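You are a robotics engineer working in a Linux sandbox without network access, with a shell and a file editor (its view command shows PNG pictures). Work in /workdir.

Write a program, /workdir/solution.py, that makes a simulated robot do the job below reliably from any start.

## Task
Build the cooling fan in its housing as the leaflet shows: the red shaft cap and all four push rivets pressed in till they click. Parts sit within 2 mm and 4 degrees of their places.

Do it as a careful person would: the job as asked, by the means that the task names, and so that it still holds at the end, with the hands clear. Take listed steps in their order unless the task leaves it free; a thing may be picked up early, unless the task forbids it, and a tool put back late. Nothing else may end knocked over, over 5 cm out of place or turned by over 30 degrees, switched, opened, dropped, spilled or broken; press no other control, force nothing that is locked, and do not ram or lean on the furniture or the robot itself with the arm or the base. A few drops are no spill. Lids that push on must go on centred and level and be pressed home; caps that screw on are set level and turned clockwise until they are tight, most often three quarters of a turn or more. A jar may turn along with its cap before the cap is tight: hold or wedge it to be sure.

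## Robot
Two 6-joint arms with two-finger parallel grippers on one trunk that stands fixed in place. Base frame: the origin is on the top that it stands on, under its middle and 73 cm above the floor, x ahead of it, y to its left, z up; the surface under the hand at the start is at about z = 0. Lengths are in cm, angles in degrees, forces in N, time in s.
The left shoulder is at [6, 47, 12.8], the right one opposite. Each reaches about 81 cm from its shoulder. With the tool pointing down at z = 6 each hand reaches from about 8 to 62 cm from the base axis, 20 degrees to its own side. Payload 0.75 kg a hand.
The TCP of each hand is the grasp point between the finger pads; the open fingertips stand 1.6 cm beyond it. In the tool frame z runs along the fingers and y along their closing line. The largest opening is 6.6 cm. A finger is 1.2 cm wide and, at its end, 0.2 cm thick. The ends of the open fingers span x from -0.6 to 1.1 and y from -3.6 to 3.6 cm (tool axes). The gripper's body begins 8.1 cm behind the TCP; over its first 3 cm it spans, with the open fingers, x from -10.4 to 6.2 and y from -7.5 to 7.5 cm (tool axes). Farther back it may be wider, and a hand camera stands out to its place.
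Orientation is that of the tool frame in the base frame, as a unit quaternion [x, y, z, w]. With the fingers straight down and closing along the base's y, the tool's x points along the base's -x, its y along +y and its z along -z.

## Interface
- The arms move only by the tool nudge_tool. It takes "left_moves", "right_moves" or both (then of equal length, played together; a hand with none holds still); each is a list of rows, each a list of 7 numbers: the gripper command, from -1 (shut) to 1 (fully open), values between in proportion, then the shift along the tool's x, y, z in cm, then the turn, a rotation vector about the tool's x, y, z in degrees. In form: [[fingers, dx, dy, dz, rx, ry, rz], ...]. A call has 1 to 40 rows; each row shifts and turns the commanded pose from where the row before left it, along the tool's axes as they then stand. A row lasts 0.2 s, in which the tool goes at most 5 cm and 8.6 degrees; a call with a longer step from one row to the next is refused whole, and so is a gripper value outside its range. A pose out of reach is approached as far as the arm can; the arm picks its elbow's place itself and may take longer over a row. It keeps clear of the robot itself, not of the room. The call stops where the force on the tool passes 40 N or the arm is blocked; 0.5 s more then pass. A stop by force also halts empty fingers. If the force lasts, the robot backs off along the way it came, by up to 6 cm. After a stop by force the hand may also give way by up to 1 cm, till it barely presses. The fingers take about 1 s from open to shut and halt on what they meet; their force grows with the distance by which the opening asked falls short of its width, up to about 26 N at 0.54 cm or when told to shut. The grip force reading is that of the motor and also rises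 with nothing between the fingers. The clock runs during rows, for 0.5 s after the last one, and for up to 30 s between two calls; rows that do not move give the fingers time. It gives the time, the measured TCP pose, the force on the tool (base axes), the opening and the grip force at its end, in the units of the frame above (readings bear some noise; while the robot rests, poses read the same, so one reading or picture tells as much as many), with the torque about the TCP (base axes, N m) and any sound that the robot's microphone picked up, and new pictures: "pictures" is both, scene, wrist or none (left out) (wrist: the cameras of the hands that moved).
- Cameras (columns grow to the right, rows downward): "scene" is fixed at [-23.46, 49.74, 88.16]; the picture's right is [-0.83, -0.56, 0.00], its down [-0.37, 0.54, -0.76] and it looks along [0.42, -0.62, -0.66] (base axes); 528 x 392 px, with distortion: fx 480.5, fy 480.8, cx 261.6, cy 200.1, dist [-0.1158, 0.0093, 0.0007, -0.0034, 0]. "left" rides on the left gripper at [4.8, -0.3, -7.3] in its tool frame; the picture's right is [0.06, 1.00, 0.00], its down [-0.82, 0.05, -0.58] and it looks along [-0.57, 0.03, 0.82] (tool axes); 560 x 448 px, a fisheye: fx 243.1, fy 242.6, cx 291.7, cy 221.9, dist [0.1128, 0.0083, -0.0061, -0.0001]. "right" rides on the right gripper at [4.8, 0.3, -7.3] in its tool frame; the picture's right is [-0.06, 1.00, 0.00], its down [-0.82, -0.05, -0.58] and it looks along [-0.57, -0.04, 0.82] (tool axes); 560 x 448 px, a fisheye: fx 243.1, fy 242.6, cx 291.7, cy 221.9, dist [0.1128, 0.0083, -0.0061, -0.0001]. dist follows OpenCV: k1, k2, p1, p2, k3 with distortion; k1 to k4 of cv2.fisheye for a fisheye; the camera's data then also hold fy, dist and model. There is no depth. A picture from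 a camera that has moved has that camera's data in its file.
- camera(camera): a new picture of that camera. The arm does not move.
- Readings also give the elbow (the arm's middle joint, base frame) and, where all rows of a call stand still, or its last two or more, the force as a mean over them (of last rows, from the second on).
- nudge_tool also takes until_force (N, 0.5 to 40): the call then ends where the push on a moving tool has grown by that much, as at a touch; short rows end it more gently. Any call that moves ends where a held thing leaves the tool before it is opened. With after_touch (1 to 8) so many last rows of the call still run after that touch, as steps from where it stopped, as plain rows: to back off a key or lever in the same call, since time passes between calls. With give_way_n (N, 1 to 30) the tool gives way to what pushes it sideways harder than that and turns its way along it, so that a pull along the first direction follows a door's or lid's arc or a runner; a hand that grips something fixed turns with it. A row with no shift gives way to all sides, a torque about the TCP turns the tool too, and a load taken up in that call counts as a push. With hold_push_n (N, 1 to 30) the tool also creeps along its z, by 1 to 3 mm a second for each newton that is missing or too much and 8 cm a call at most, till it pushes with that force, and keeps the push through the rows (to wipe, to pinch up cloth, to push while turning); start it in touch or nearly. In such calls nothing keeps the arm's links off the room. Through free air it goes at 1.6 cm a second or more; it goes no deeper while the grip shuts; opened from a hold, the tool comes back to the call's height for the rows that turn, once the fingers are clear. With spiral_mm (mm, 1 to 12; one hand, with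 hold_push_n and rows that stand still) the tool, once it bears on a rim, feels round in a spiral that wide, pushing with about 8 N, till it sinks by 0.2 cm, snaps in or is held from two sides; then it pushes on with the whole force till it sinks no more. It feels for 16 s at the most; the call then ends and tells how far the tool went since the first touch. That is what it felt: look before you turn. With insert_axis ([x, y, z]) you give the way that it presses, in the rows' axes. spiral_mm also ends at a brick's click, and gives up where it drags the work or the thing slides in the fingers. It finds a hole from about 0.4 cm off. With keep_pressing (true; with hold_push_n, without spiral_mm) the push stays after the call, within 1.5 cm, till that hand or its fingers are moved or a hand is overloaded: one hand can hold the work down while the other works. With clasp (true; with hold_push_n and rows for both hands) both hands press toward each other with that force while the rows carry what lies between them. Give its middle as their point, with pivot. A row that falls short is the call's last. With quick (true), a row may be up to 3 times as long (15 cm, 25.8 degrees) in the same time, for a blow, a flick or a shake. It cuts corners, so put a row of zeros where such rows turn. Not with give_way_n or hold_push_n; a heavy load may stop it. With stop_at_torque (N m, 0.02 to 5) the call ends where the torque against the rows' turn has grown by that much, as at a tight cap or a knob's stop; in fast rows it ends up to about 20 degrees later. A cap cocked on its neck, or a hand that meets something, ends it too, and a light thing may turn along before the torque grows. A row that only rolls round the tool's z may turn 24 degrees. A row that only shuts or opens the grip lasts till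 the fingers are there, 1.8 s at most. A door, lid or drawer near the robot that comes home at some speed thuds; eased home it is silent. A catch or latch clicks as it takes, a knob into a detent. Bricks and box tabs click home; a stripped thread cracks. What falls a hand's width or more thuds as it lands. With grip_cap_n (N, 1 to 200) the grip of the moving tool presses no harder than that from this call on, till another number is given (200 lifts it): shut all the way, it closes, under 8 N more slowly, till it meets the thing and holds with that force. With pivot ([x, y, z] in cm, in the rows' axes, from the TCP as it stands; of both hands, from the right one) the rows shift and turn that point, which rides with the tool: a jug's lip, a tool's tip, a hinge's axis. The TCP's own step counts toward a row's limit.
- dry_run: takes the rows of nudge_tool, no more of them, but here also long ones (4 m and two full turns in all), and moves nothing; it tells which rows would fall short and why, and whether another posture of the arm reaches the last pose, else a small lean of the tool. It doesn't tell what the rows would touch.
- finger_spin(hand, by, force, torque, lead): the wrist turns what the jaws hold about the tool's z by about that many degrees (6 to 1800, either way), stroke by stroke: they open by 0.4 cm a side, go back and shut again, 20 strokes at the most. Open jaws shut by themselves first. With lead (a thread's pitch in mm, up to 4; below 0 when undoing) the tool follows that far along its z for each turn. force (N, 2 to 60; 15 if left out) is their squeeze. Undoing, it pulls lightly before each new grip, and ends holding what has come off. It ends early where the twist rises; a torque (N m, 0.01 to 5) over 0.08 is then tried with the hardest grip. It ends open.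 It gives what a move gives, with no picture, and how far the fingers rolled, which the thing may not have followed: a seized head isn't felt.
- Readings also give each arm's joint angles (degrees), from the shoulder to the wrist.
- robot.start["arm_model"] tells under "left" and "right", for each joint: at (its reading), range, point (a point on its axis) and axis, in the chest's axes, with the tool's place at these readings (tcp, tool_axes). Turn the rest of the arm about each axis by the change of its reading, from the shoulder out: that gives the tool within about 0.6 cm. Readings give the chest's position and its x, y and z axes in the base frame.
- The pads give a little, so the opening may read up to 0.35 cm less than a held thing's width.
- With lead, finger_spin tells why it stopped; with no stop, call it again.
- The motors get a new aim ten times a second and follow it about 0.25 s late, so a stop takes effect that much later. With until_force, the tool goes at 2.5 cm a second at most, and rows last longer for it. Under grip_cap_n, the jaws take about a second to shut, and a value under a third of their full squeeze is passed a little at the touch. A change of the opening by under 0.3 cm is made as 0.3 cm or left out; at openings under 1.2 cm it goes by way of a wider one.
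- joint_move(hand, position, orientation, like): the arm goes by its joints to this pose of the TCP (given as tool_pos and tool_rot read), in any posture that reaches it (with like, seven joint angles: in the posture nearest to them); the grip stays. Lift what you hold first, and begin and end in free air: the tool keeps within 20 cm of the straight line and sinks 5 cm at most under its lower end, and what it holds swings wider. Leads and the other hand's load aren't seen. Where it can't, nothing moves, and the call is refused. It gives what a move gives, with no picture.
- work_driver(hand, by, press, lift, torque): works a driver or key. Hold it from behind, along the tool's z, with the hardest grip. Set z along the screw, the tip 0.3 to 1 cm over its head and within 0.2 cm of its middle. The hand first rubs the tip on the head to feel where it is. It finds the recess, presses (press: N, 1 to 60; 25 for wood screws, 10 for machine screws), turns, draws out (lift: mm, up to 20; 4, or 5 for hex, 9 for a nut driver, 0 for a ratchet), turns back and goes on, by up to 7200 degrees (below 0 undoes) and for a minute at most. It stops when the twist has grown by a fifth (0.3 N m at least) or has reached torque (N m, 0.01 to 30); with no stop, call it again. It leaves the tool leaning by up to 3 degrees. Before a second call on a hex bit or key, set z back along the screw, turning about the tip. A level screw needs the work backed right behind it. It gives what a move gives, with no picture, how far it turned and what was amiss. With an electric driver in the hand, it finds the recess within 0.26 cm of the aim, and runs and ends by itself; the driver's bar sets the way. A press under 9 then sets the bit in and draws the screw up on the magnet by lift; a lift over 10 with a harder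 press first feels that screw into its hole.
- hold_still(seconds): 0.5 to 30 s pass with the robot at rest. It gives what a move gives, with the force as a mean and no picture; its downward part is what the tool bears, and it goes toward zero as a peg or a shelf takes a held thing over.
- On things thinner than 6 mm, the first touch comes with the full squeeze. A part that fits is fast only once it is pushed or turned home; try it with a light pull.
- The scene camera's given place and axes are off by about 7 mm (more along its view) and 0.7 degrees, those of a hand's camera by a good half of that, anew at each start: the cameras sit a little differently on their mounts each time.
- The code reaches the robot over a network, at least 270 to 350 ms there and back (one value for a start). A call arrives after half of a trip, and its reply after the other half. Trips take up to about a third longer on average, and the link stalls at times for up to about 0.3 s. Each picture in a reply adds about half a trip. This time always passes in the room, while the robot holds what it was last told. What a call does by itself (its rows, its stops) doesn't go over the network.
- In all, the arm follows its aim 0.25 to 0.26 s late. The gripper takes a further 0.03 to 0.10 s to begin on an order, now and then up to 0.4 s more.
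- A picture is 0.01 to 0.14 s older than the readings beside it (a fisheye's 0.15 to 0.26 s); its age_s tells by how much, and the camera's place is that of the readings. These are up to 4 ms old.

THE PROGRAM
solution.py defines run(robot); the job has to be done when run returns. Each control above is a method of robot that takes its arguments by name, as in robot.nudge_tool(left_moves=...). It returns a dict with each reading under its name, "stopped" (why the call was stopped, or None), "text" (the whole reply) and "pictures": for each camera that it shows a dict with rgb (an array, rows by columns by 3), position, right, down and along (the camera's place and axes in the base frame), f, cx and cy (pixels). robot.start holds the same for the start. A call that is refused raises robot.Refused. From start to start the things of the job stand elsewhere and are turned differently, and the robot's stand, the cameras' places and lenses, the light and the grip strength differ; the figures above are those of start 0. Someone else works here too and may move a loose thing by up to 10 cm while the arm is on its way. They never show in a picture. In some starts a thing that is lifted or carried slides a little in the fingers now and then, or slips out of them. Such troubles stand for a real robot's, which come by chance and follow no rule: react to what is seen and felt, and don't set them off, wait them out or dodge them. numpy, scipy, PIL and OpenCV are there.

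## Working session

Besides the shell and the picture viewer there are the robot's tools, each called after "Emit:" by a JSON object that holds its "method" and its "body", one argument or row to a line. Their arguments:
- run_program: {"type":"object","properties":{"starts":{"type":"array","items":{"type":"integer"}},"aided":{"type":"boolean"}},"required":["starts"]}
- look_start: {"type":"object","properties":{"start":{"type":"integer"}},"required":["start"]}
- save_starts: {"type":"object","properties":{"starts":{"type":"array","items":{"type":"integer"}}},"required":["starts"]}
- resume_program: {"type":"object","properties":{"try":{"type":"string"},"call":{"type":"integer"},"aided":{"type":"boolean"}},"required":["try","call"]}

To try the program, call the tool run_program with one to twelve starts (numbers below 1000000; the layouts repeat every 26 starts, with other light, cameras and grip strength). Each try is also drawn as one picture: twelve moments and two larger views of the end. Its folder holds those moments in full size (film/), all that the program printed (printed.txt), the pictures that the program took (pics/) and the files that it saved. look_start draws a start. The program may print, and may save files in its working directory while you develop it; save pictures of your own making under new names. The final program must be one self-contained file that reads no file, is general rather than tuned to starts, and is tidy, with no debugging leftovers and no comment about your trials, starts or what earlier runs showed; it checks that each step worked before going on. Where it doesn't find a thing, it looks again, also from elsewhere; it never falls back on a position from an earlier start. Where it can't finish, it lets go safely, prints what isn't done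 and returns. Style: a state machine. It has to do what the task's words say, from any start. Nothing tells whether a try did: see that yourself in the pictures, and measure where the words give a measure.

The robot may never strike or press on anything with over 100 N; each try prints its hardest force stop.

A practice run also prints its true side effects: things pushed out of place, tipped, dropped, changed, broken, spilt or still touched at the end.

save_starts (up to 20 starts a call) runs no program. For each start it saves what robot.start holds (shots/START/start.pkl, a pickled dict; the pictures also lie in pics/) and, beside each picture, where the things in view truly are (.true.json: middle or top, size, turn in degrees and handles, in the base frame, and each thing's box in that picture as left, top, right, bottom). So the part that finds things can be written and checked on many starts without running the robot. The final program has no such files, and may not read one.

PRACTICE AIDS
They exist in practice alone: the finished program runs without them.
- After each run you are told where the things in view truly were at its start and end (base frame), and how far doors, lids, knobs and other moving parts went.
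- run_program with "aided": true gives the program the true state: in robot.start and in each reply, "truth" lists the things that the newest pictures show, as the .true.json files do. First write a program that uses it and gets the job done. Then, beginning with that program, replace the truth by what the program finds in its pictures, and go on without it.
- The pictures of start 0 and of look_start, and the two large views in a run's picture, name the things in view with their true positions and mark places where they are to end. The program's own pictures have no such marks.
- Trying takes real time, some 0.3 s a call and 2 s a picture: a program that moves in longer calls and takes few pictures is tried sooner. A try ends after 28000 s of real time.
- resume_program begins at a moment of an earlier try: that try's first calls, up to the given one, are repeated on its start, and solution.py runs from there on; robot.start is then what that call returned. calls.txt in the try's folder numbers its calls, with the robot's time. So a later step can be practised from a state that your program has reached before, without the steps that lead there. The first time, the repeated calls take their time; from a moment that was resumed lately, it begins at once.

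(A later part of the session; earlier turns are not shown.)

```bash
cd /workdir; cat src/70_plan.py src/75_parts.py
```

```text
# ---------------------------------------------------------------------------
# Finding things on the table
# ---------------------------------------------------------------------------

CELL = 0.15
PLAN_XS = np.arange(-6, 62, CELL)
PLAN_YS = np.arange(-57, 55, CELL)
REACH = 72.0
BOARD_WIDTH = 42.0
BOARD_HEIGHT = 29.7
BOARD_SLOPE = 63.4
SLAB_TOP = 1.6
PAD_LOAD_TOP = 5.4


def overlook(view, points):
    """How well a view shows points: best from near by and straight above."""
    ray = view.camera[:3, 3] - points
    distance = np.linalg.norm(ray, axis=-1)
    return (np.maximum(ray[..., 2], 0) / distance) ** 12 * (25 / distance) ** 4


def best_views(views, point, count):
    around = point + lattice([-0.9, 0, 0.9], [-0.9, 0, 0.9], [0])
    return sorted(views, key=lambda view: -overlook(view, point) * view.sees(around).mean() ** 8)[:count]


def conceal(views, solids):
    """Mark what the solids hide in the views."""
    for view, solid in product(views, solids):
        corners = solid.corners()
        points = np.linspace(corners[:, None], corners[None], 9).reshape(-1, 3)
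        pixels = np.clip(view.project(points), -300, 900).astype(np.float32)
        view.cover(cv2.convexHull(pixels)[:, 0], 1)


def blurred(image, width):
    return cv2.GaussianBlur(image, (0, 0), width / CELL)


def cell_position(row, column):
    return np.array([PLAN_XS[0] + CELL * row, PLAN_YS[0] + CELL * column])


class Plan:
    """The table from above, pieced together from views."""

    def __init__(self, views, shoulder, z=0.6):
        self.grid = np.stack(np.broadcast_arrays(PLAN_XS[:, None], PLAN_YS[None, :], z), -1)
        self.in_reach = np.linalg.norm(self.grid[..., :2] - shoulder[:2], axis=-1) < REACH
        total, weight = 0, 0
        for view in views:
            colour, clear = view.plan(self.grid)
            share = clear * overlook(view, self.grid)
            total, weight = total + colour * share[..., None], weight + share
        self.seen = weight > 1e-7
        colour = np.where(self.seen[..., None], total / np.maximum(weight, 1e-7)[..., None], 1).astype(np.float32)
        red, green, blue = np.moveaxis(colour, -1, 0)
        level = colour.mean(-1)
        self.darkness = -np.log(level + 0.1)
        self.gleam = cv2.morphologyEx(blurred(np.log(colour.min(-1) + 0.1), 0.12), cv2.MORPH_TOPHAT,
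                                      cv2.getStructuringElement(cv2.MORPH_ELLIPSE, (int(1.5 / CELL) | 1,) * 2))
        self.blueness = (blue - red) / (level + 0.3)
        self.redness = (red - np.maximum(green, blue)) / (level + 0.3)

    def outside(self, solids, margin):
        """Cells that were seen and lie clear of the solids."""
        clear = self.seen.copy()
        for solid in solids:
            clear &= solid.distance(self.grid) > margin
        return clear

    def spots(self, feature, radius, around, solids, count):
        """Places where a feature, over a disc, most exceeds its values on a circle round it."""
        soft = blurred(feature, 0.15 * around)
        angles = np.radians(np.arange(0, 360, 30))
        steps = np.round(around / CELL * np.c_[np.cos(angles), np.sin(angles)]).astype(int)
        surround = np.sort([np.roll(soft, step, (0, 1)) for step in steps], axis=0)[-4]
        score = np.where(self.outside(solids, 0.0) & self.in_reach, blurred(feature, radius / 2) - surround, 0)
        peaks = np.argwhere((score == ndimage.maximum_filter(score, int(2 * around / CELL))) & (score > 0.04))
        return [cell_position(*peak) for peak in sorted(peaks, key=lambda peak: -score[tuple(peak)])[:count]]

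    def boards(self):
        """The leaflets, by their lower edges: long straight steps from the table up to warm white paper."""
        paper = blurred(np.clip(-self.blueness, -0.1, 0.1) * 4 - np.clip(self.darkness, -0.5, 0.1), 0.2)
        reach = int(0.45 / CELL)
        step = np.tanh((np.roll(paper, -reach, 0) - np.roll(paper, reach, 0)) / 0.25)
        step *= ndimage.minimum_filter(self.seen, 4 * reach)
        found = []
        for _ in range(2):
            options = []
            for slant in np.tan(np.radians(np.arange(-14, 14.1, 0.5))):
                shear = np.array([[1, 0, 0], [-slant, 1, slant * len(PLAN_YS) / 2]])
                sheared = cv2.warpAffine(step, shear, step.shape[::-1], flags=cv2.INTER_LINEAR | cv2.WARP_INVERSE_MAP)
                score = ndimage.uniform_filter1d(sheared - 0.3, int(BOARD_WIDTH / CELL), axis=1, mode="constant", cval=-0.3)
                row, column = np.unravel_index(score.argmax(), score.shape)
                options.append((score.max(), *cell_position(shear[1] @ [column, row, 1], column), slant))
            score, x, y, slant = max(options)
            if score < 0:
                break
            found.append(board(placed(x - 0.3, y, 0, np.degrees(np.arctan(slant)))))
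            step[:, np.abs(PLAN_YS - y) < BOARD_WIDTH / 2 + 1] = 0
        return found

    def boxes(self, solids):
        """Solids round the slate-grey racks and pads, and round what may stand on the wide ones."""
        clear = self.outside(solids, 0.8)
        ground = cv2.resize(ndimage.percentile_filter(self.darkness[::10, ::10], 30, size=19), self.darkness.shape[::-1])
        tint = blurred(self.blueness, 0.2)
        slate = clear & (self.darkness > ground + 0.27) & (tint > np.median(tint[clear & self.in_reach]) + 0.027)
        slate = slate.astype(np.uint8)
        for operation, size in ((cv2.MORPH_OPEN, 0.7), (cv2.MORPH_CLOSE, 4.0), (cv2.MORPH_OPEN, 2.2)):
            slate = cv2.morphologyEx(slate, operation, np.ones((int(size / CELL) | 1,) * 2))
        found = []
        for outline in cv2.findContours(slate, cv2.RETR_EXTERNAL, cv2.CHAIN_APPROX_SIMPLE)[0]:
            middle, size, angle = cv2.minAreaRect(outline[..., ::-1].copy())
            where, half = placed(*cell_position(*middle), 0, angle), np.array(size) * CELL / 2
            if half.max() > 2.5:
                found.append(Solid(where, *half - 0.1, SLAB_TOP))
            if half.min() > 3:
                found.append(Solid(where, *half - 1.1, PAD_LOAD_TOP))
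        return found


def board(foot):
    """A leaflet that leans back from its lower edge."""
    return Solid(foot @ turn(Y * -BOARD_SLOPE) @ shift(BOARD_HEIGHT / 2), BOARD_HEIGHT / 2, BOARD_WIDTH / 2, 0)


def search(views, model, guesses, window, spread, reaches=(4, 3, 2, 2)):
    """The best fit near any of the guessed poses, which share the height that the thing should be at."""
    starts = best_guesses(views[0], model, guesses, window)
    fits = [fit_pose(views, model, start, spread, reaches, pose(start[:3, :3], [*start[:2, 3], guesses[0][2, 3]]))
            for start in starts]
    return max(fits, key=lambda fit: fit.matched * fit.share)


# ---------------------------------------------------------------------------
# The loose parts: how each is recognised, held and fitted
# ---------------------------------------------------------------------------


@dataclass(frozen=True, eq=False)
class Grip:
    tool: np.ndarray            # the tool's pose, in the frame of the place where the part lies
    opening: float
    widths: tuple               # between which the fingers read when they hold the part
    cost: float = 0.0
    fits: bool = True           # whether the part can be put into the fan in this grip


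@dataclass(frozen=True, eq=False)
class Part:
    name: str
    edges: Callable             # its edge model
    rest: np.ndarray            # its pose, in the frame of the place where it lies
    posts: tuple                # (x, y, radius, top) of the posts that stand for it there
    spot: tuple                 # the plan's feature that sets it off, its radius and that of its surround
    headings: Sequence          # turns worth trying when it is looked for
    grips: Sequence
    held_edges: Callable        # what is seen of it in the hand
    play: tuple                 # how far it may lie from where it is expected in the hand
    seated_edges: Callable      # and in the fan
    seat: float                 # the height of its underside in the finished fan
    seat_turns: Sequence        # the turns in which it fits there
    nose: float                 # how far it reaches below its underside
    lifts: tuple                # heights over the seat at which it is lined up
    steps: tuple                # heights over the seat by which it is let down
    slack: float                # the height over the seat under which it has gone in
    snaps: bool
    release: float              # the opening that lets go of it in the fan


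def round_grips(height, opening, width):
    """Grips across an upright round part; the steeply leaning ones only serve to fetch it from beside the robot."""
    return [Grip(tool_at([0, 0, height + max(abs(lean) - 24, 0) / 150], yaw, lean), opening,
                 (width - 0.35, width + 0.35), (lean / 20) ** 2, fits=abs(lean) <= 24)
            for yaw, lean in product(range(0, 360, 15), (0, 8, 16, 24, 32, 40, 48, -8, -16, -24, -32))]


def rivet_grips():
    """Grips that fetch a rivet out of a narrow place: across its head or its flange, or from end to end."""
    kinds = [(-0.16, 0, 2.2, (-15, 0, 15), 0.0), (-0.16, 0, 2.5, (-30, 30), 0.6), (-0.16, 0, 2.5, (-45, 45), 1.0),
             (0.35, 0, 2.2, (-15, 0, 15), 0.4), *((0.44, y, 2.9, (90,), 1.2 + abs(y)) for y in (0, 0.2, -0.2))]
    grips = []
    for x, y, opening, yaws, cost in kinds:
        for yaw, back, lean, roll in product(yaws, (0, 180), range(-30, 51, 10), (0, 7, 14, -7, -14)):
            low = TIP_HALF_WIDTH * np.sin(np.radians(abs(lean))) + opening / 2 * np.sin(np.radians(abs(roll)))
            depth = (FLANGE_RADIUS - 0.12 - low) / np.cos(np.radians(lean))
            if depth > (0.28 if yaw == 90 else 0.2):
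                tool = tool_at([x, y, FLANGE_RADIUS], yaw + back, lean, roll) @ shift(z=depth)
                grips.append(Grip(tool, opening, (0.25, 2.4), cost + (lean / 25) ** 2 + (roll / 12) ** 2, fits=False))
    return grips


LEANING_GRIP = Grip(tool_at([-0.08, 0, 0.58], 0, 54), 2.2, (1.0, 1.45))    # from behind the head, to set the rivet upright
HOLES = [turn(Z * 90 * k)[:3, :3] @ [HOLE_OFFSET, HOLE_OFFSET, 0] for k in range(4)]

ROTOR = Part("rotor", rotor_edges, np.eye(4), ((0, 0, ROTOR_RADIUS, BLADE_TOP), (0, 0, HUB_RADIUS, HUB_TOP)),
             ("darkness", 4.5, 6.5), range(-25, 26, 5), round_grips(1.8, 5.6, 4.08),
             rotor_edges, (0.3, 0.1, 0.3, 2, 4, 2), hub_edges, ROTOR_SEAT, range(0, 360, 15), 0.0,
             (4.1, 3.6), (3.1, 2.7, 2.2, 1.0, 0.4, 0.0, -0.25), 0.45, False, 5.2)
CAP = Part("shaft cap", cap_edges, np.eye(4), ((0, 0, CAP_RADIUS, CAP_TOP),),
           ("redness", 0.7, 1.5), (0,), round_grips(0.35, 2.6, 1.5),
           cap_edges, (0.2, 0.1, 0.1, 0.5, 1.5, 0.1), cap_edges, CAP_SEAT, range(0, 360, 15), 0.0,
           (1.5, 1.05), (0.7, 0.35, 0.1), 0.45, True, 2.6)
GUARD = Part("finger guard", guard_edges, np.eye(4),
             ((0, 0, GUARD_RADIUS, GUARD_TOP), (0, 0, KNOB_RADIUS, KNOB_TOP), *((x, y, 1.0, EAR_TOP) for x, y, _ in HOLES)),
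             ("blueness", 5.0, 7.5), range(-44, 45, 4), round_grips(1.95, 5.0, 3.16),
             guard_edges, (0.3, 0.1, 0.3, 2, 4, 2), guard_edges, GUARD_SEAT, range(0, 360, 90), 0.0,
             (1.8, 1.3), (0.9, 0.6, 0.3, 0.0, -0.3), 0.25, False, 4.4)
RIVET = Part("push rivet", rivet_edges, lying(0.3, 0, 180), ((0, 0, 0.85, 1.3), (1.0, 0, 0.45, 0.9)),
             ("gleam", 0.5, 1.3), range(-180, 180, 15), rivet_grips(),
             head_edges, (0.3, 0.2, 0.01, 0.01, 0.01, 0.01), head_edges, RIVET_SEAT, range(0, 360, 4), SHANK_LENGTH,
             (1.9, 1.5), (1.1, 0.8, 0.5, 0.3), 0.85, True, 1.9)


class Thing:
    """A part that lies on the table."""

    def __init__(self, part, where, share=1.0):
        self.part = part
        self.share = share
        self.put(where)

    def put(self, where):
        place = where @ inverse(self.part.rest)
        self.place = levelled(place, np.clip(place[2, 3], -0.12, 0.12))

    @property
    def pose(self):
        return self.place @ self.part.rest

    @property
    def solids(self):
        return [post(self.place @ shift(x, y), radius, top) for x, y, radius, top in self.part.posts]


def locate(part, views, place, window):
    """The best fit of a part that lies on the table near a place."""
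    guesses = [place @ turn(Z * angle) @ part.rest for angle in part.headings]
    return search(views, part.edges, guesses, window, (1, 1, 0.12, 0.7, 0.7, 12), (4, 3, 2, 2) if window > 5 else (3, 2, 2))
```

```bash
cd /workdir; cat src/80_job.py
```

```text
# ---------------------------------------------------------------------------
# The job, as a state machine
# ---------------------------------------------------------------------------

LOOKOUTS = [(15, 27, -22), (60, 27, -22), (72, 38, 0), (42, 38, 0), (10, 38, 0), (25, 48, 15), (50, 48, 15), (72, 48, 15)]
LOOKOUT_HEIGHT = 22.0                       # each lookout: the arm's swing, its reach and the hand's lean
HOVER = 3.0
SIGHTINGS = 9
MAX_TROUBLES = 30
MAX_FRUITLESS_SURVEYS = 5
NUDGES = [(0, 0), (0, 0), (0.13, 0), (-0.13, 0), (0, 0.13), (0, -0.13)]


class State(Enum):
    PREPARE = auto()        # move the left hand out of the way
    LEARN_FINGERS = auto()  # find the right hand's fingers in its camera
    SURVEY = auto()         # look over the table and find the housing
    CIRCLE = auto()         # look at the housing from all round; this also calibrates the arm
    MAP = auto()            # find the loose parts and whatever is in the way
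    CHOOSE = auto()         # take up the leaflet's next step
    APPROACH = auto()       # hover over the part and see exactly how it lies
    GRASP = auto()
    SET_DOWN = auto()       # lay the part where it can be taken again in a better grip
    CARRY = auto()
    ALIGN = auto()
    INSERT = auto()
    PRESS = auto()          # press the held part until it clicks
    RELEASE = auto()
    CHECK = auto()          # see that the part sits in the fan
    PUSH_HOME = auto()      # press a part that has not clicked with the shut fingertips
    RECOVER = auto()
    FINISH = auto()
    DONE = auto()


class Job:
    def __init__(self, robot):
        self.robot = robot
        self.hand = Hand(robot)
        self.calibration = self.hand.calibration
        self.shoulder = self.hand.arm.shoulder
        self.structure = [post(np.eye(4), 5, 100), post(shift(*self.shoulder[:2]), 11, 10),
                          Solid(shift(y=self.shoulder[1] - SIDE_ROOM - 50), 500, 50, 100)]
        self.calibrated = False
        self.views = []
        self.boards = []
        self.boxes = []
        self.fan = None
        self.loose = []
        self.fitted = []
        self.empty_places = []
        self.failed_grips = []
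        self.empty_holes = list(HOLES)
        self.thing = self.grip = self.held = self.seat = self.hole = self.goal = None
        self.clicks_before = 0
        self.surveys = self.fruitless = self.troubles = self.tries = self.looks = 0

    def run(self):
        state = State.PREPARE
        while state is not State.DONE:
            try:
                state = getattr(self, state.name.lower())()
            except (Trouble, self.robot.Refused) as trouble:
                print(f"{state.name}: {trouble}")
                self.troubles += 1
                state = State.RECOVER if self.troubles < MAX_TROUBLES else State.FINISH

    # ----- what is known -----

    @property
    def next_part(self):
        steps = [ROTOR, CAP, GUARD] + [RIVET] * len(HOLES)
        return steps[len(self.fitted)] if len(self.fitted) < len(steps) else None

    @property
    def fan_edges(self):
        return guarded_edges if GUARD in self.fitted else frame_edges if self.fitted else housing_edges

    @property
    def clicked(self):
        return self.hand.clicks > self.clicks_before

    def fan_solids(self):
        if self.fan is None:
            return []
        solids = [Solid(self.fan, HOUSING_HALF, HOUSING_HALF, HOUSING_TOP), post(self.fan, CAP_RADIUS, CAP_SEAT + CAP_TOP)]
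        if GUARD in self.fitted:
            solids += [post(self.fan, GUARD_RADIUS, GUARD_SEAT + GUARD_TOP), post(self.fan, KNOB_RADIUS, GUARD_SEAT + KNOB_TOP)]
            solids += [post(self.fan @ shift(*hole), FLANGE_RADIUS, RIVET_SEAT + HEAD_TOP)
                       for hole in HOLES if not any(hole is empty for empty in self.empty_holes)]
        return solids

    def fixtures(self):
        """What stands fixed; until the leaflets are found, one is taken to stand right behind the housing."""
        leaflets = self.boards or ([] if self.fan is None else [board(shift(self.fan[0, 3] + 8, self.fan[1, 3]))])
        return self.structure + leaflets + self.boxes

    def solids(self, fan=True):
        """Everything on the table but the part at hand."""
        loose = [solid for thing in self.loose if thing is not self.thing for solid in thing.solids]
        return self.fixtures() + loose + (self.fan_solids() if fan else [])

    def load(self):
        """Points on the outside of the held part, in the tool frame."""
        if self.held is None:
            return None
        part = self.thing.part
        outline = [ring(radius, z, 12, 0, centre=(x, y))[:, POINT] for x, y, radius, top in part.posts for z in (0, top)]
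        return carry(self.held @ inverse(part.rest), np.vstack(outline))

    def nose(self):
        return carry(self.held, -Z * self.thing.part.nose)

    def height_over_seat(self):
        return (carry(self.hand.tool, self.nose()) - carry(self.goal, self.nose()))[2]

    def holds(self):
        return self.held is not None and self.grip.widths[0] < self.hand.width < self.grip.widths[1]

    # ----- moving and looking -----

    def awkwardness(self, tools, opening, solids, wanted, load=None):
        return awkwardness(self.calibration, tools, opening, solids, wanted, load)

    def detour(self, tools):
        return np.nan_to_num(np.linalg.norm(self.calibration.joints(tools) - self.hand.joints, axis=-1)) / 400

    def distrust(self, tools):
        """Extra costs for grips like those that have failed."""
        return sum(2 * np.exp(-(((tools - failed)[:, :3] * [3, 3, 3, 0.5]) ** 2).sum((1, 2))) for failed in self.failed_grips)

    def travel(self, tools, costs):
        """Go to the cheapest of these poses that the arm can get to; its index."""
        solids = self.solids() + [CLUTTER] + (self.thing.solids if self.thing in self.loose else [])
        for index in np.argsort(costs)[:min(np.isfinite(costs).sum(), 12)]:
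            end = self.calibration.joints(tools[index])
            for path in islice(routes(self.calibration, self.hand.joints, end, self.hand.opening, solids, self.load()), 2):
                if self.hand.can_follow(path):
                    self.hand.follow(path, 2.5)
                    return index
        raise Trouble("there is no clear way to go")

    def go_to_lookout(self, swing, reach, lean):
        tools = np.array([placed(*self.shoulder[:2], 0, swing - less) @ tool_at([reach, 0, LOOKOUT_HEIGHT], 0, lean)
                          for less in (0, 4, 8)])
        self.travel(tools, np.arange(len(tools)))

    def lift(self, rise=HOVER):
        """Raise the hand straight up, or, at the end of its reach, up and inward."""
        try:
            path = self.hand.line(self.hand.tool, shift(z=rise) @ self.hand.tool)
        except Trouble:
            path = [raised(self.calibration, self.hand.joints, carry(self.hand.tool, TIP)[2] + rise, 0.8)]
        self.hand.follow(np.array(path), 1.0)

    def find_fan(self, views):
        """Search the views for the housing, by whatever has been put into it last."""
        feature, radius, around, z = (("blueness", 5.0, 7.5, 4.5) if GUARD in self.fitted else
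                                      ("darkness", 4.5, 6.5, 2.5) if self.fitted else ("redness", 2.2, 3.5, 0.8))
        plan = Plan(views, self.shoulder, z)
        count, window, spread = (2, 16, (1, 1, 0.15, 0.5, 0.5, 10)) if self.calibrated else (1, 30, (2, 2, 2, 4, 4, 10))
        before = 0 if self.fan is None else heading(self.fan[:3, 0])
        fits = [search(best_views(views, np.r_[spot, 3], count), self.fan_edges,
                       [placed(*spot, 0, before + angle) for angle in range(-42, 46, 6)], window, spread, (6, 4, 3, 2, 2))
                for spot in plan.spots(getattr(plan, feature), radius, around, self.structure, 8)]
        fits = [fit for fit in fits if fit.good(0.6, 80)]
        return levelled(max(fits, key=lambda fit: fit.matched * fit.share).pose) if fits else None

    def fit_fan(self, view):
        """The fan's pose near where it was last seen."""
        starts = [self.fan, *best_guesses(view, self.fan_edges, [self.fan @ turn(Z * angle) for angle in (-2, 0, 2)], 8, 1)]
        fits = [fit_pose([view], self.fan_edges, start, (0.2, 0.2, 0.1, 0.25, 0.25, 0.7), (3, 2, 2), self.fan)
                for start in starts]
        return max(fits, key=lambda fit: fit.matched)

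    def fit_held(self, view):
        """See how the part sits in the fingers, and mask it in the view."""
        part = self.thing.part
        axes = pose(turn(Y * np.degrees(np.arctan2(self.held[0, 2], self.held[2, 2])))[:3, :3], self.held[:3, 3])
        camera, expected = inverse(axes) @ self.calibration.mount, inverse(axes) @ self.held
        unmasked = part is RIVET
        starts = [expected, *best_guesses(view, part.held_edges, [expected], 12, 1, camera, unmasked)]
        fit = max((fit_pose([view], part.held_edges, start, part.play, (4, 3, 2, 2), expected, [camera], unmasked)
                   for start in starts), key=lambda fit: fit.matched)
        if not fit.good(0.45, 9):
            raise Trouble(f"the {part.name} is not seen in the fingers")
        self.held = axes @ fit.pose
        if part is GUARD:
            blue = view.channels[BLUE] > 0.12 * (view.channels[GREY] + 0.3)
            view.hidden = view.hidden | ndimage.binary_dilation(blue, np.ones((5, 5)))
        else:
            pixels = view.pixels(carry(inverse(self.calibration.mount), self.load()))
            view.cover(cv2.convexHull(pixels.astype(np.float32))[:, 0], 2)

    def let_down(self, goal, heights):
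        """Lower the held part by steps, but not on once it has met something."""
        self.goal = goal
        for height in heights:
            self.hand.glide(shift(z=height) @ goal, free=False)
            if self.clicked or self.height_over_seat() > height + 0.4:
                break

    def press_until_click(self, point, forces):
        start = self.hand.aim
        for force in forces:
            if self.clicked:
                break
            self.hand.bear(start, force, point)
        self.hand.bear(start, 0, point)

    # ----- the states -----

    def prepare(self):
        if self.robot.start["left_tool_pos"][1] < 30:
            self.robot.joint_move(hand="left", position=[35, 40, 26], orientation=[0, 1, 0, 0])
        self.hand.take_aim()
        return State.LEARN_FINGERS

    def learn_fingers(self):
        self.go_to_lookout(64 - 17 * (self.troubles % 4), 36, -5)
        views = []
        for opening in (1.6, 3.3, 4.9, FULL_OPENING):
            self.hand.grip(opening)
            views.insert(0, self.hand.look())
        if not self.calibration.learn_fingers(views):
            raise Trouble("the fingers are not seen clearly")
        return State.SURVEY

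    def survey(self):
        if self.fruitless >= MAX_FRUITLESS_SURVEYS:
            return State.FINISH
        self.fruitless += 1
        self.hand.grip(FULL_OPENING)
        self.views = []
        for swing, reach, lean in LOOKOUTS:
            self.go_to_lookout(swing - (0, 7, 3, 11)[self.surveys % 4], reach - (0, 0, 3)[self.surveys % 3], lean)
            self.views.append(self.hand.look())
        self.surveys += 1
        fan = self.find_fan(self.views)
        if fan is None:
            return State.SURVEY
        self.fan = fan
        return State.CIRCLE

    def circle(self):
        centre = self.fan[:3, 3] + 2.5 * Z
        tools = np.array([tool_at(centre, yaw + 7 * self.surveys, lean) @ shift(*TIP - [1.5, 0, 10.5])
                          for yaw in range(0, 360, 20) for lean in (-35, -20, 0, 20, 35)])
        costs = self.awkwardness(tools, FULL_OPENING, self.solids() + [CLUTTER], 3)
        postures = np.nan_to_num(self.calibration.joints(tools)) * [1, 1, 1, 1.5, 1, 0.6]
        novelty = 100 - np.abs(postures[:, [3, 5]]).sum(1)
        for count in range(2 * SIGHTINGS):
            index = self.travel(tools, costs - novelty / 25)
            away = np.linalg.norm(postures - postures[index], axis=1)
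            novelty = np.minimum(novelty, away) if count else away
            view = self.hand.look()
            self.views.append(view)
            rough = len(self.calibration.sightings) < 2
            guesses = [self.fan @ placed(0, 0, z, angle) for z, angle in
                       (product((0, -1.5, 1.5), range(-8, 9, 4)) if rough else product((0,), (-2, 0, 2)))]
            fit = search([view], self.fan_edges, guesses, 50 if rough else 20, (2, 2, 2, 4, 4, 6), (6, 4, 3, 2, 2))
            if not fit.good(0.6, 80):
                return State.SURVEY
            if self.calibrated:
                self.fan = levelled(fit.pose)
            else:
                self.fan = self.calibration.add_sighting(view, fit)
                self.calibrated = len(self.calibration.sightings) >= SIGHTINGS
            if self.calibrated and count >= 3:
                return State.MAP
        raise Trouble("the housing's sightings do not agree")

    def map(self):
        views = [self.calibration.place(view) for view in self.views]
        self.boards = self.boards or Plan(views, self.shoulder).boards()
        height = RIVET_SEAT + HEAD_TOP if GUARD in self.fitted else HOUSING_TOP
        conceal(views, [Solid(self.fan, HOUSING_HALF, HOUSING_HALF, height), *self.boards])
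        plan = Plan(views, self.shoulder)
        self.loose, self.boxes, self.thing = [], [], None
        for part in (ROTOR, GUARD):
            self.loose += self.find_loose(part, plan, views)[:1]
        self.boxes = plan.boxes(self.solids() + [post(thing.place, 8.4, 3) for thing in self.loose if thing.part is GUARD])
        conceal(views, [box for box in self.boxes if box.top > SLAB_TOP])
        plan = Plan(views, self.shoulder)
        for part in (CAP, RIVET):
            self.loose += self.find_loose(part, plan, views)
        return State.CHOOSE

    def find_loose(self, part, plan, views):
        """Whatever looks like this part on the table, the likeliest first."""
        if part is not RIVET and part in self.fitted:
            return []
        feature, radius, around = part.spot
        solids, fits = self.solids(), []
        for spot in plan.spots(getattr(plan, feature), radius, around, solids, 12 if part is RIVET else 3):
            pair = best_views(views, np.r_[spot, 0.6], 2)
            fits += [locate(part, pair, placed(*spot), 16)] if radius > 1 else [locate(part, [view], placed(*spot), 5) for view in pair]
        things = []
        for fit in sorted(fits, key=lambda fit: -fit.share * min(fit.matched, 35)):
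            thing = Thing(part, fit.pose, fit.share - 0.2 * sum(apart(fit.pose, place) < 1.5 for place in self.empty_places))
            if (thing.share > (0.55 if self.fruitless < 2 else 0.45) and fit.matched >= 20
                    and all(apart(thing.place, other.place) > 2.2 for other in things)
                    and all(solid.distance(thing.place[:3, 3]) > 0 for solid in solids)):
                things.append(thing)
        return sorted(things, key=lambda thing: -thing.share)

    def choose(self):
        part = self.next_part
        if part is None:
            return State.FINISH
        self.thing = next((thing for thing in self.loose if thing.part is part), None)
        self.looks = 0
        return State.SURVEY if self.thing is None else State.APPROACH

    def grip_costs(self, grips):
        place, solids = self.thing.place, self.solids()
        costs = np.array([grip.cost for grip in grips]) + self.distrust(np.array([place @ grip.tool for grip in grips]))
        for opening in {grip.opening for grip in grips}:
            chosen = [index for index, grip in enumerate(grips) if grip.opening == opening]
            tools = np.array([place @ grips[index].tool for index in chosen])
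            costs[chosen] += self.awkwardness(tools, opening, solids, 1.0)
            costs[chosen] += self.awkwardness(shift(z=HOVER) @ tools, opening, solids, 1.0)
        return costs

    def approach(self):
        thing, part = self.thing, self.thing.part
        hovers = np.array([shift(z=HOVER) @ thing.place @ grip.tool for grip in part.grips])
        costs = self.grip_costs(part.grips) + self.detour(hovers)
        if part is not RIVET:
            seats = np.array([self.fan @ placed(0, 0, part.seat + part.lifts[0], angle) for angle in part.seat_turns])
            costs += [strain(self.calibration.joints(seats @ grip.tool)).min() if grip.fits else 0 for grip in part.grips]
        if not np.isfinite(costs).any():
            print(f"APPROACH: there is no room to take the {part.name}")
            self.loose.remove(thing)
            return State.CHOOSE
        self.hand.grip(part.grips[np.argmin(costs)].opening)
        self.grip = part.grips[self.travel(hovers, costs)]
        fit = locate(part, [self.hand.look()], thing.place, 16)
        if not fit.good(0.6, 25):
            self.loose.remove(thing)
            self.empty_places.append(thing.place)
            self.failed_grips.append(thing.place @ self.grip.tool)
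            return State.SURVEY if thing.share > 0.7 else State.CHOOSE
        before = thing.place
        thing.put(fit.pose)
        self.looks += 1
        if self.looks < 3 and (apart(before, thing.place) > 0.8 or angle_between(before[:3, 0], thing.place[:3, 0]) > 12):
            return State.APPROACH
        if part is RIVET and self.grip_costs([LEANING_GRIP])[0] < 1.35:
            self.grip = LEANING_GRIP
            self.travel([shift(z=2) @ thing.place @ self.grip.tool], [0])
        elif self.looks < 2 and self.grip_costs([self.grip])[0] > 1.2:
            return State.APPROACH
        return State.GRASP

    def grasp(self):
        hand, thing = self.hand, self.thing
        target = thing.place @ self.grip.tool
        if hand.opening != self.grip.opening:
            hand.grip(self.grip.opening)
        self.failed_grips.append(target)
        hand.settle(shift(z=1.4) @ target, aside=0.1, upright=0.3)
        for height in (0.8, 0.3):
            hand.glide(shift(z=height) @ target, free=False)
            if carry(hand.tool, TIP)[2] > carry(target, TIP)[2] + height + 0.4:
                raise Trouble(f"the fingers have met something beside the {thing.part.name}")
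        hand.settle(target, aside=0.08, upright=0.1, tries=3)
        self.held = inverse(hand.tool) @ thing.pose
        self.held[1, 3] = 0
        self.loose.remove(thing)
        self.seat, self.tries, self.clicks_before = None, 0, hand.clicks
        hand.grip(0)
        if self.holds():
            self.lift()
        if not self.holds():
            raise Trouble(f"the {thing.part.name} is not in the fingers")
        self.failed_grips.pop()
        if not self.grip.fits:
            return State.SET_DOWN
        self.fruitless = 0
        if thing.part is not RIVET:
            self.fit_held(hand.look())
        return State.CARRY

    def set_down(self):
        thing, part, solids = self.thing, self.thing.part, self.solids()
        places = np.array([placed(x, y, 0, yaw) for x in range(14, 45, 3) for y in range(-42, -5, 3) for yaw in range(0, 360, 20)])
        tools = places @ part.rest @ inverse(self.held)
        costs = self.awkwardness(tools, self.grip.opening, solids, 3, self.load()) + self.detour(tools)
        costs += np.linalg.norm(places[:, :2, 3] - self.hand.tool[:2, 3], axis=1) / 100
        if part is RIVET:
            costs += self.awkwardness(places @ LEANING_GRIP.tool, LEANING_GRIP.opening, solids, 3)
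        index = self.travel(shift(z=2) @ tools, costs)
        self.let_down(tools[index], (0.4, 0.1, -0.1))
        thing.put(self.hand.tool @ self.held)
        self.hand.grip(self.grip.opening)
        self.held = None
        self.loose.insert(0, thing)
        self.lift()
        return State.CHOOSE

    def carry(self):
        part = self.thing.part
        if part is RIVET:
            self.hole = max(self.empty_holes, key=lambda hole: np.linalg.norm(carry(self.fan, hole) - self.shoulder))
        middle = self.hole if part is RIVET else np.zeros(3)
        seats = np.array([placed(*middle + Z * part.seat, angle) for angle in part.seat_turns])
        tools, solids = self.fan @ seats @ inverse(self.held), self.solids(fan=part is RIVET)
        seat_costs = self.awkwardness(shift(z=0.4) @ tools, self.hand.width + 0.3, solids, 0.25 if part is RIVET else 1)
        backs = (4, 2, 0) if part is GUARD else (0,)            # the guard hides the housing unless it is held back
        above = np.array([shift(*Z * (part.lifts[0] + 1.5) - back * unit(tool[:3, 0] * [1, 1, 0])) @ tool
                          for back in backs for tool in tools])
        costs = np.concatenate([seat_costs - back / 4 for back in backs])
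        costs += self.awkwardness(above, part.release, solids, 1) + self.detour(above)
        self.seat = seats[self.travel(above, costs) % len(seats)]
        return State.ALIGN

    def align(self):
        part = self.thing.part
        for lift in part.lifts:
            view = self.hand.look()
            self.fit_held(view)
            fit = self.fit_fan(view)
            if fit.missed > max(fit.matched, 4):
                raise Trouble("the housing is not where it was")
            self.fan = levelled(fit.pose)
            self.goal = shift(*NUDGES[self.tries % len(NUDGES)]) @ fit.pose @ self.seat @ inverse(self.held)
            self.hand.settle(shift(z=lift) @ self.goal, self.nose())
        return State.INSERT

    def insert(self):
        part = self.thing.part
        self.let_down(self.goal, part.steps)
        if self.clicked or self.height_over_seat() < part.slack:
            return State.PRESS if part.snaps else State.RELEASE
        self.tries += 1
        self.hand.glide(shift(z=part.lifts[0]) @ self.goal, free=False)
        return State.ALIGN if self.tries < len(NUDGES) else State.SET_DOWN

    def press(self):
        self.press_until_click(self.nose(), (3, 6, 9, 12, 15, 19, 23))
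        return State.RELEASE

    def release(self):
        self.hand.grip(self.thing.part.release)
        self.held = None
        self.lift()
        return State.CHECK

    def check(self):
        part = self.thing.part
        view = self.hand.look()
        fit = self.fit_fan(view)
        if fit.good(0.5, 30):
            self.fan = levelled(fit.pose)
        seat = self.fan @ self.seat
        fit = search([view], part.seated_edges, [seat], 6, (0.3, 0.3, 0.3, 2, 2, 5), (3, 2, 2))
        there = fit.good(0.45, 10) and apart(fit.pose, seat) < 0.4 and (part.snaps or fit.pose[2, 3] < part.seat + 0.3)
        if part is ROTOR:
            hub = view.indices(view.project(carry(seat, ring(1.5, HUB_TOP, 36, 0)[:, POINT])))
            there = there and np.percentile(view.channels[RED][hub], 90) < 0.08     # it covers the motor's red coils
        if part.snaps and there and not self.clicked:
            return State.PUSH_HOME
        if not (there or part.snaps and self.clicked):
            print(f"CHECK: the {part.name} is not in its place")
            return State.SURVEY
        self.fitted.append(part)
        if part is RIVET:
            self.empty_holes = [hole for hole in self.empty_holes if hole is not self.hole]
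        return State.CHOOSE

    def push_home(self):
        top = carry(self.fan @ self.seat, Z * (HEAD_TOP if self.thing.part is RIVET else CAP_TOP))
        options = list(product(range(0, 360, 15), (0, 8, -8)))
        tools = np.array([tool_at(top, yaw, lean) for yaw, lean in options])
        self.hand.grip(0)
        costs = self.awkwardness(tools, 0, self.solids(fan=False), 1) + self.detour(tools) + [abs(lean) / 8 for _, lean in options]
        target = tools[self.travel(shift(z=HOVER) @ tools, costs)]
        self.hand.settle(shift(z=1.3) @ target)
        for height in (0.8, 0.5, 0.2):
            self.hand.glide(shift(z=height) @ target, free=False)
        self.press_until_click(TIP, (4, 8, 12, 16, 20, 25, 30))
        self.lift()
        self.hand.grip(self.thing.part.release)
        if not self.clicked:
            raise Trouble(f"the {self.thing.part.name} does not click")
        return State.CHECK

    def recover(self):
        if self.held is not None and self.seat is not None and self.clicked:
            return State.RELEASE
        lost = self.held is not None and not self.holds()
        if lost:
            self.held = None
            self.hand.grip(self.grip.opening)
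        if carry(self.hand.tool, TIP)[2] < 10:
            self.lift(2)
        self.hand.take_aim()
        if self.calibration.finger_fit is None:
            return State.LEARN_FINGERS
        if self.held is not None:
            return State.SET_DOWN
        return State.SURVEY

    def finish(self):
        try:
            if self.holds():
                self.set_down()
            self.go_to_lookout(*LOOKOUTS[4])
        except (Trouble, self.robot.Refused) as trouble:
            print(f"FINISH: {trouble}")
        missing = [part.name for part in (ROTOR, CAP, GUARD) if part not in self.fitted]
        missing += [f"{len(self.empty_holes)} of the {len(HOLES)} push rivets"] * bool(self.empty_holes)
        print("Not fitted: " + ", ".join(missing) + "." if missing else "The fan is built.")
        return State.DONE


def run(robot):
    Job(robot).run()
```

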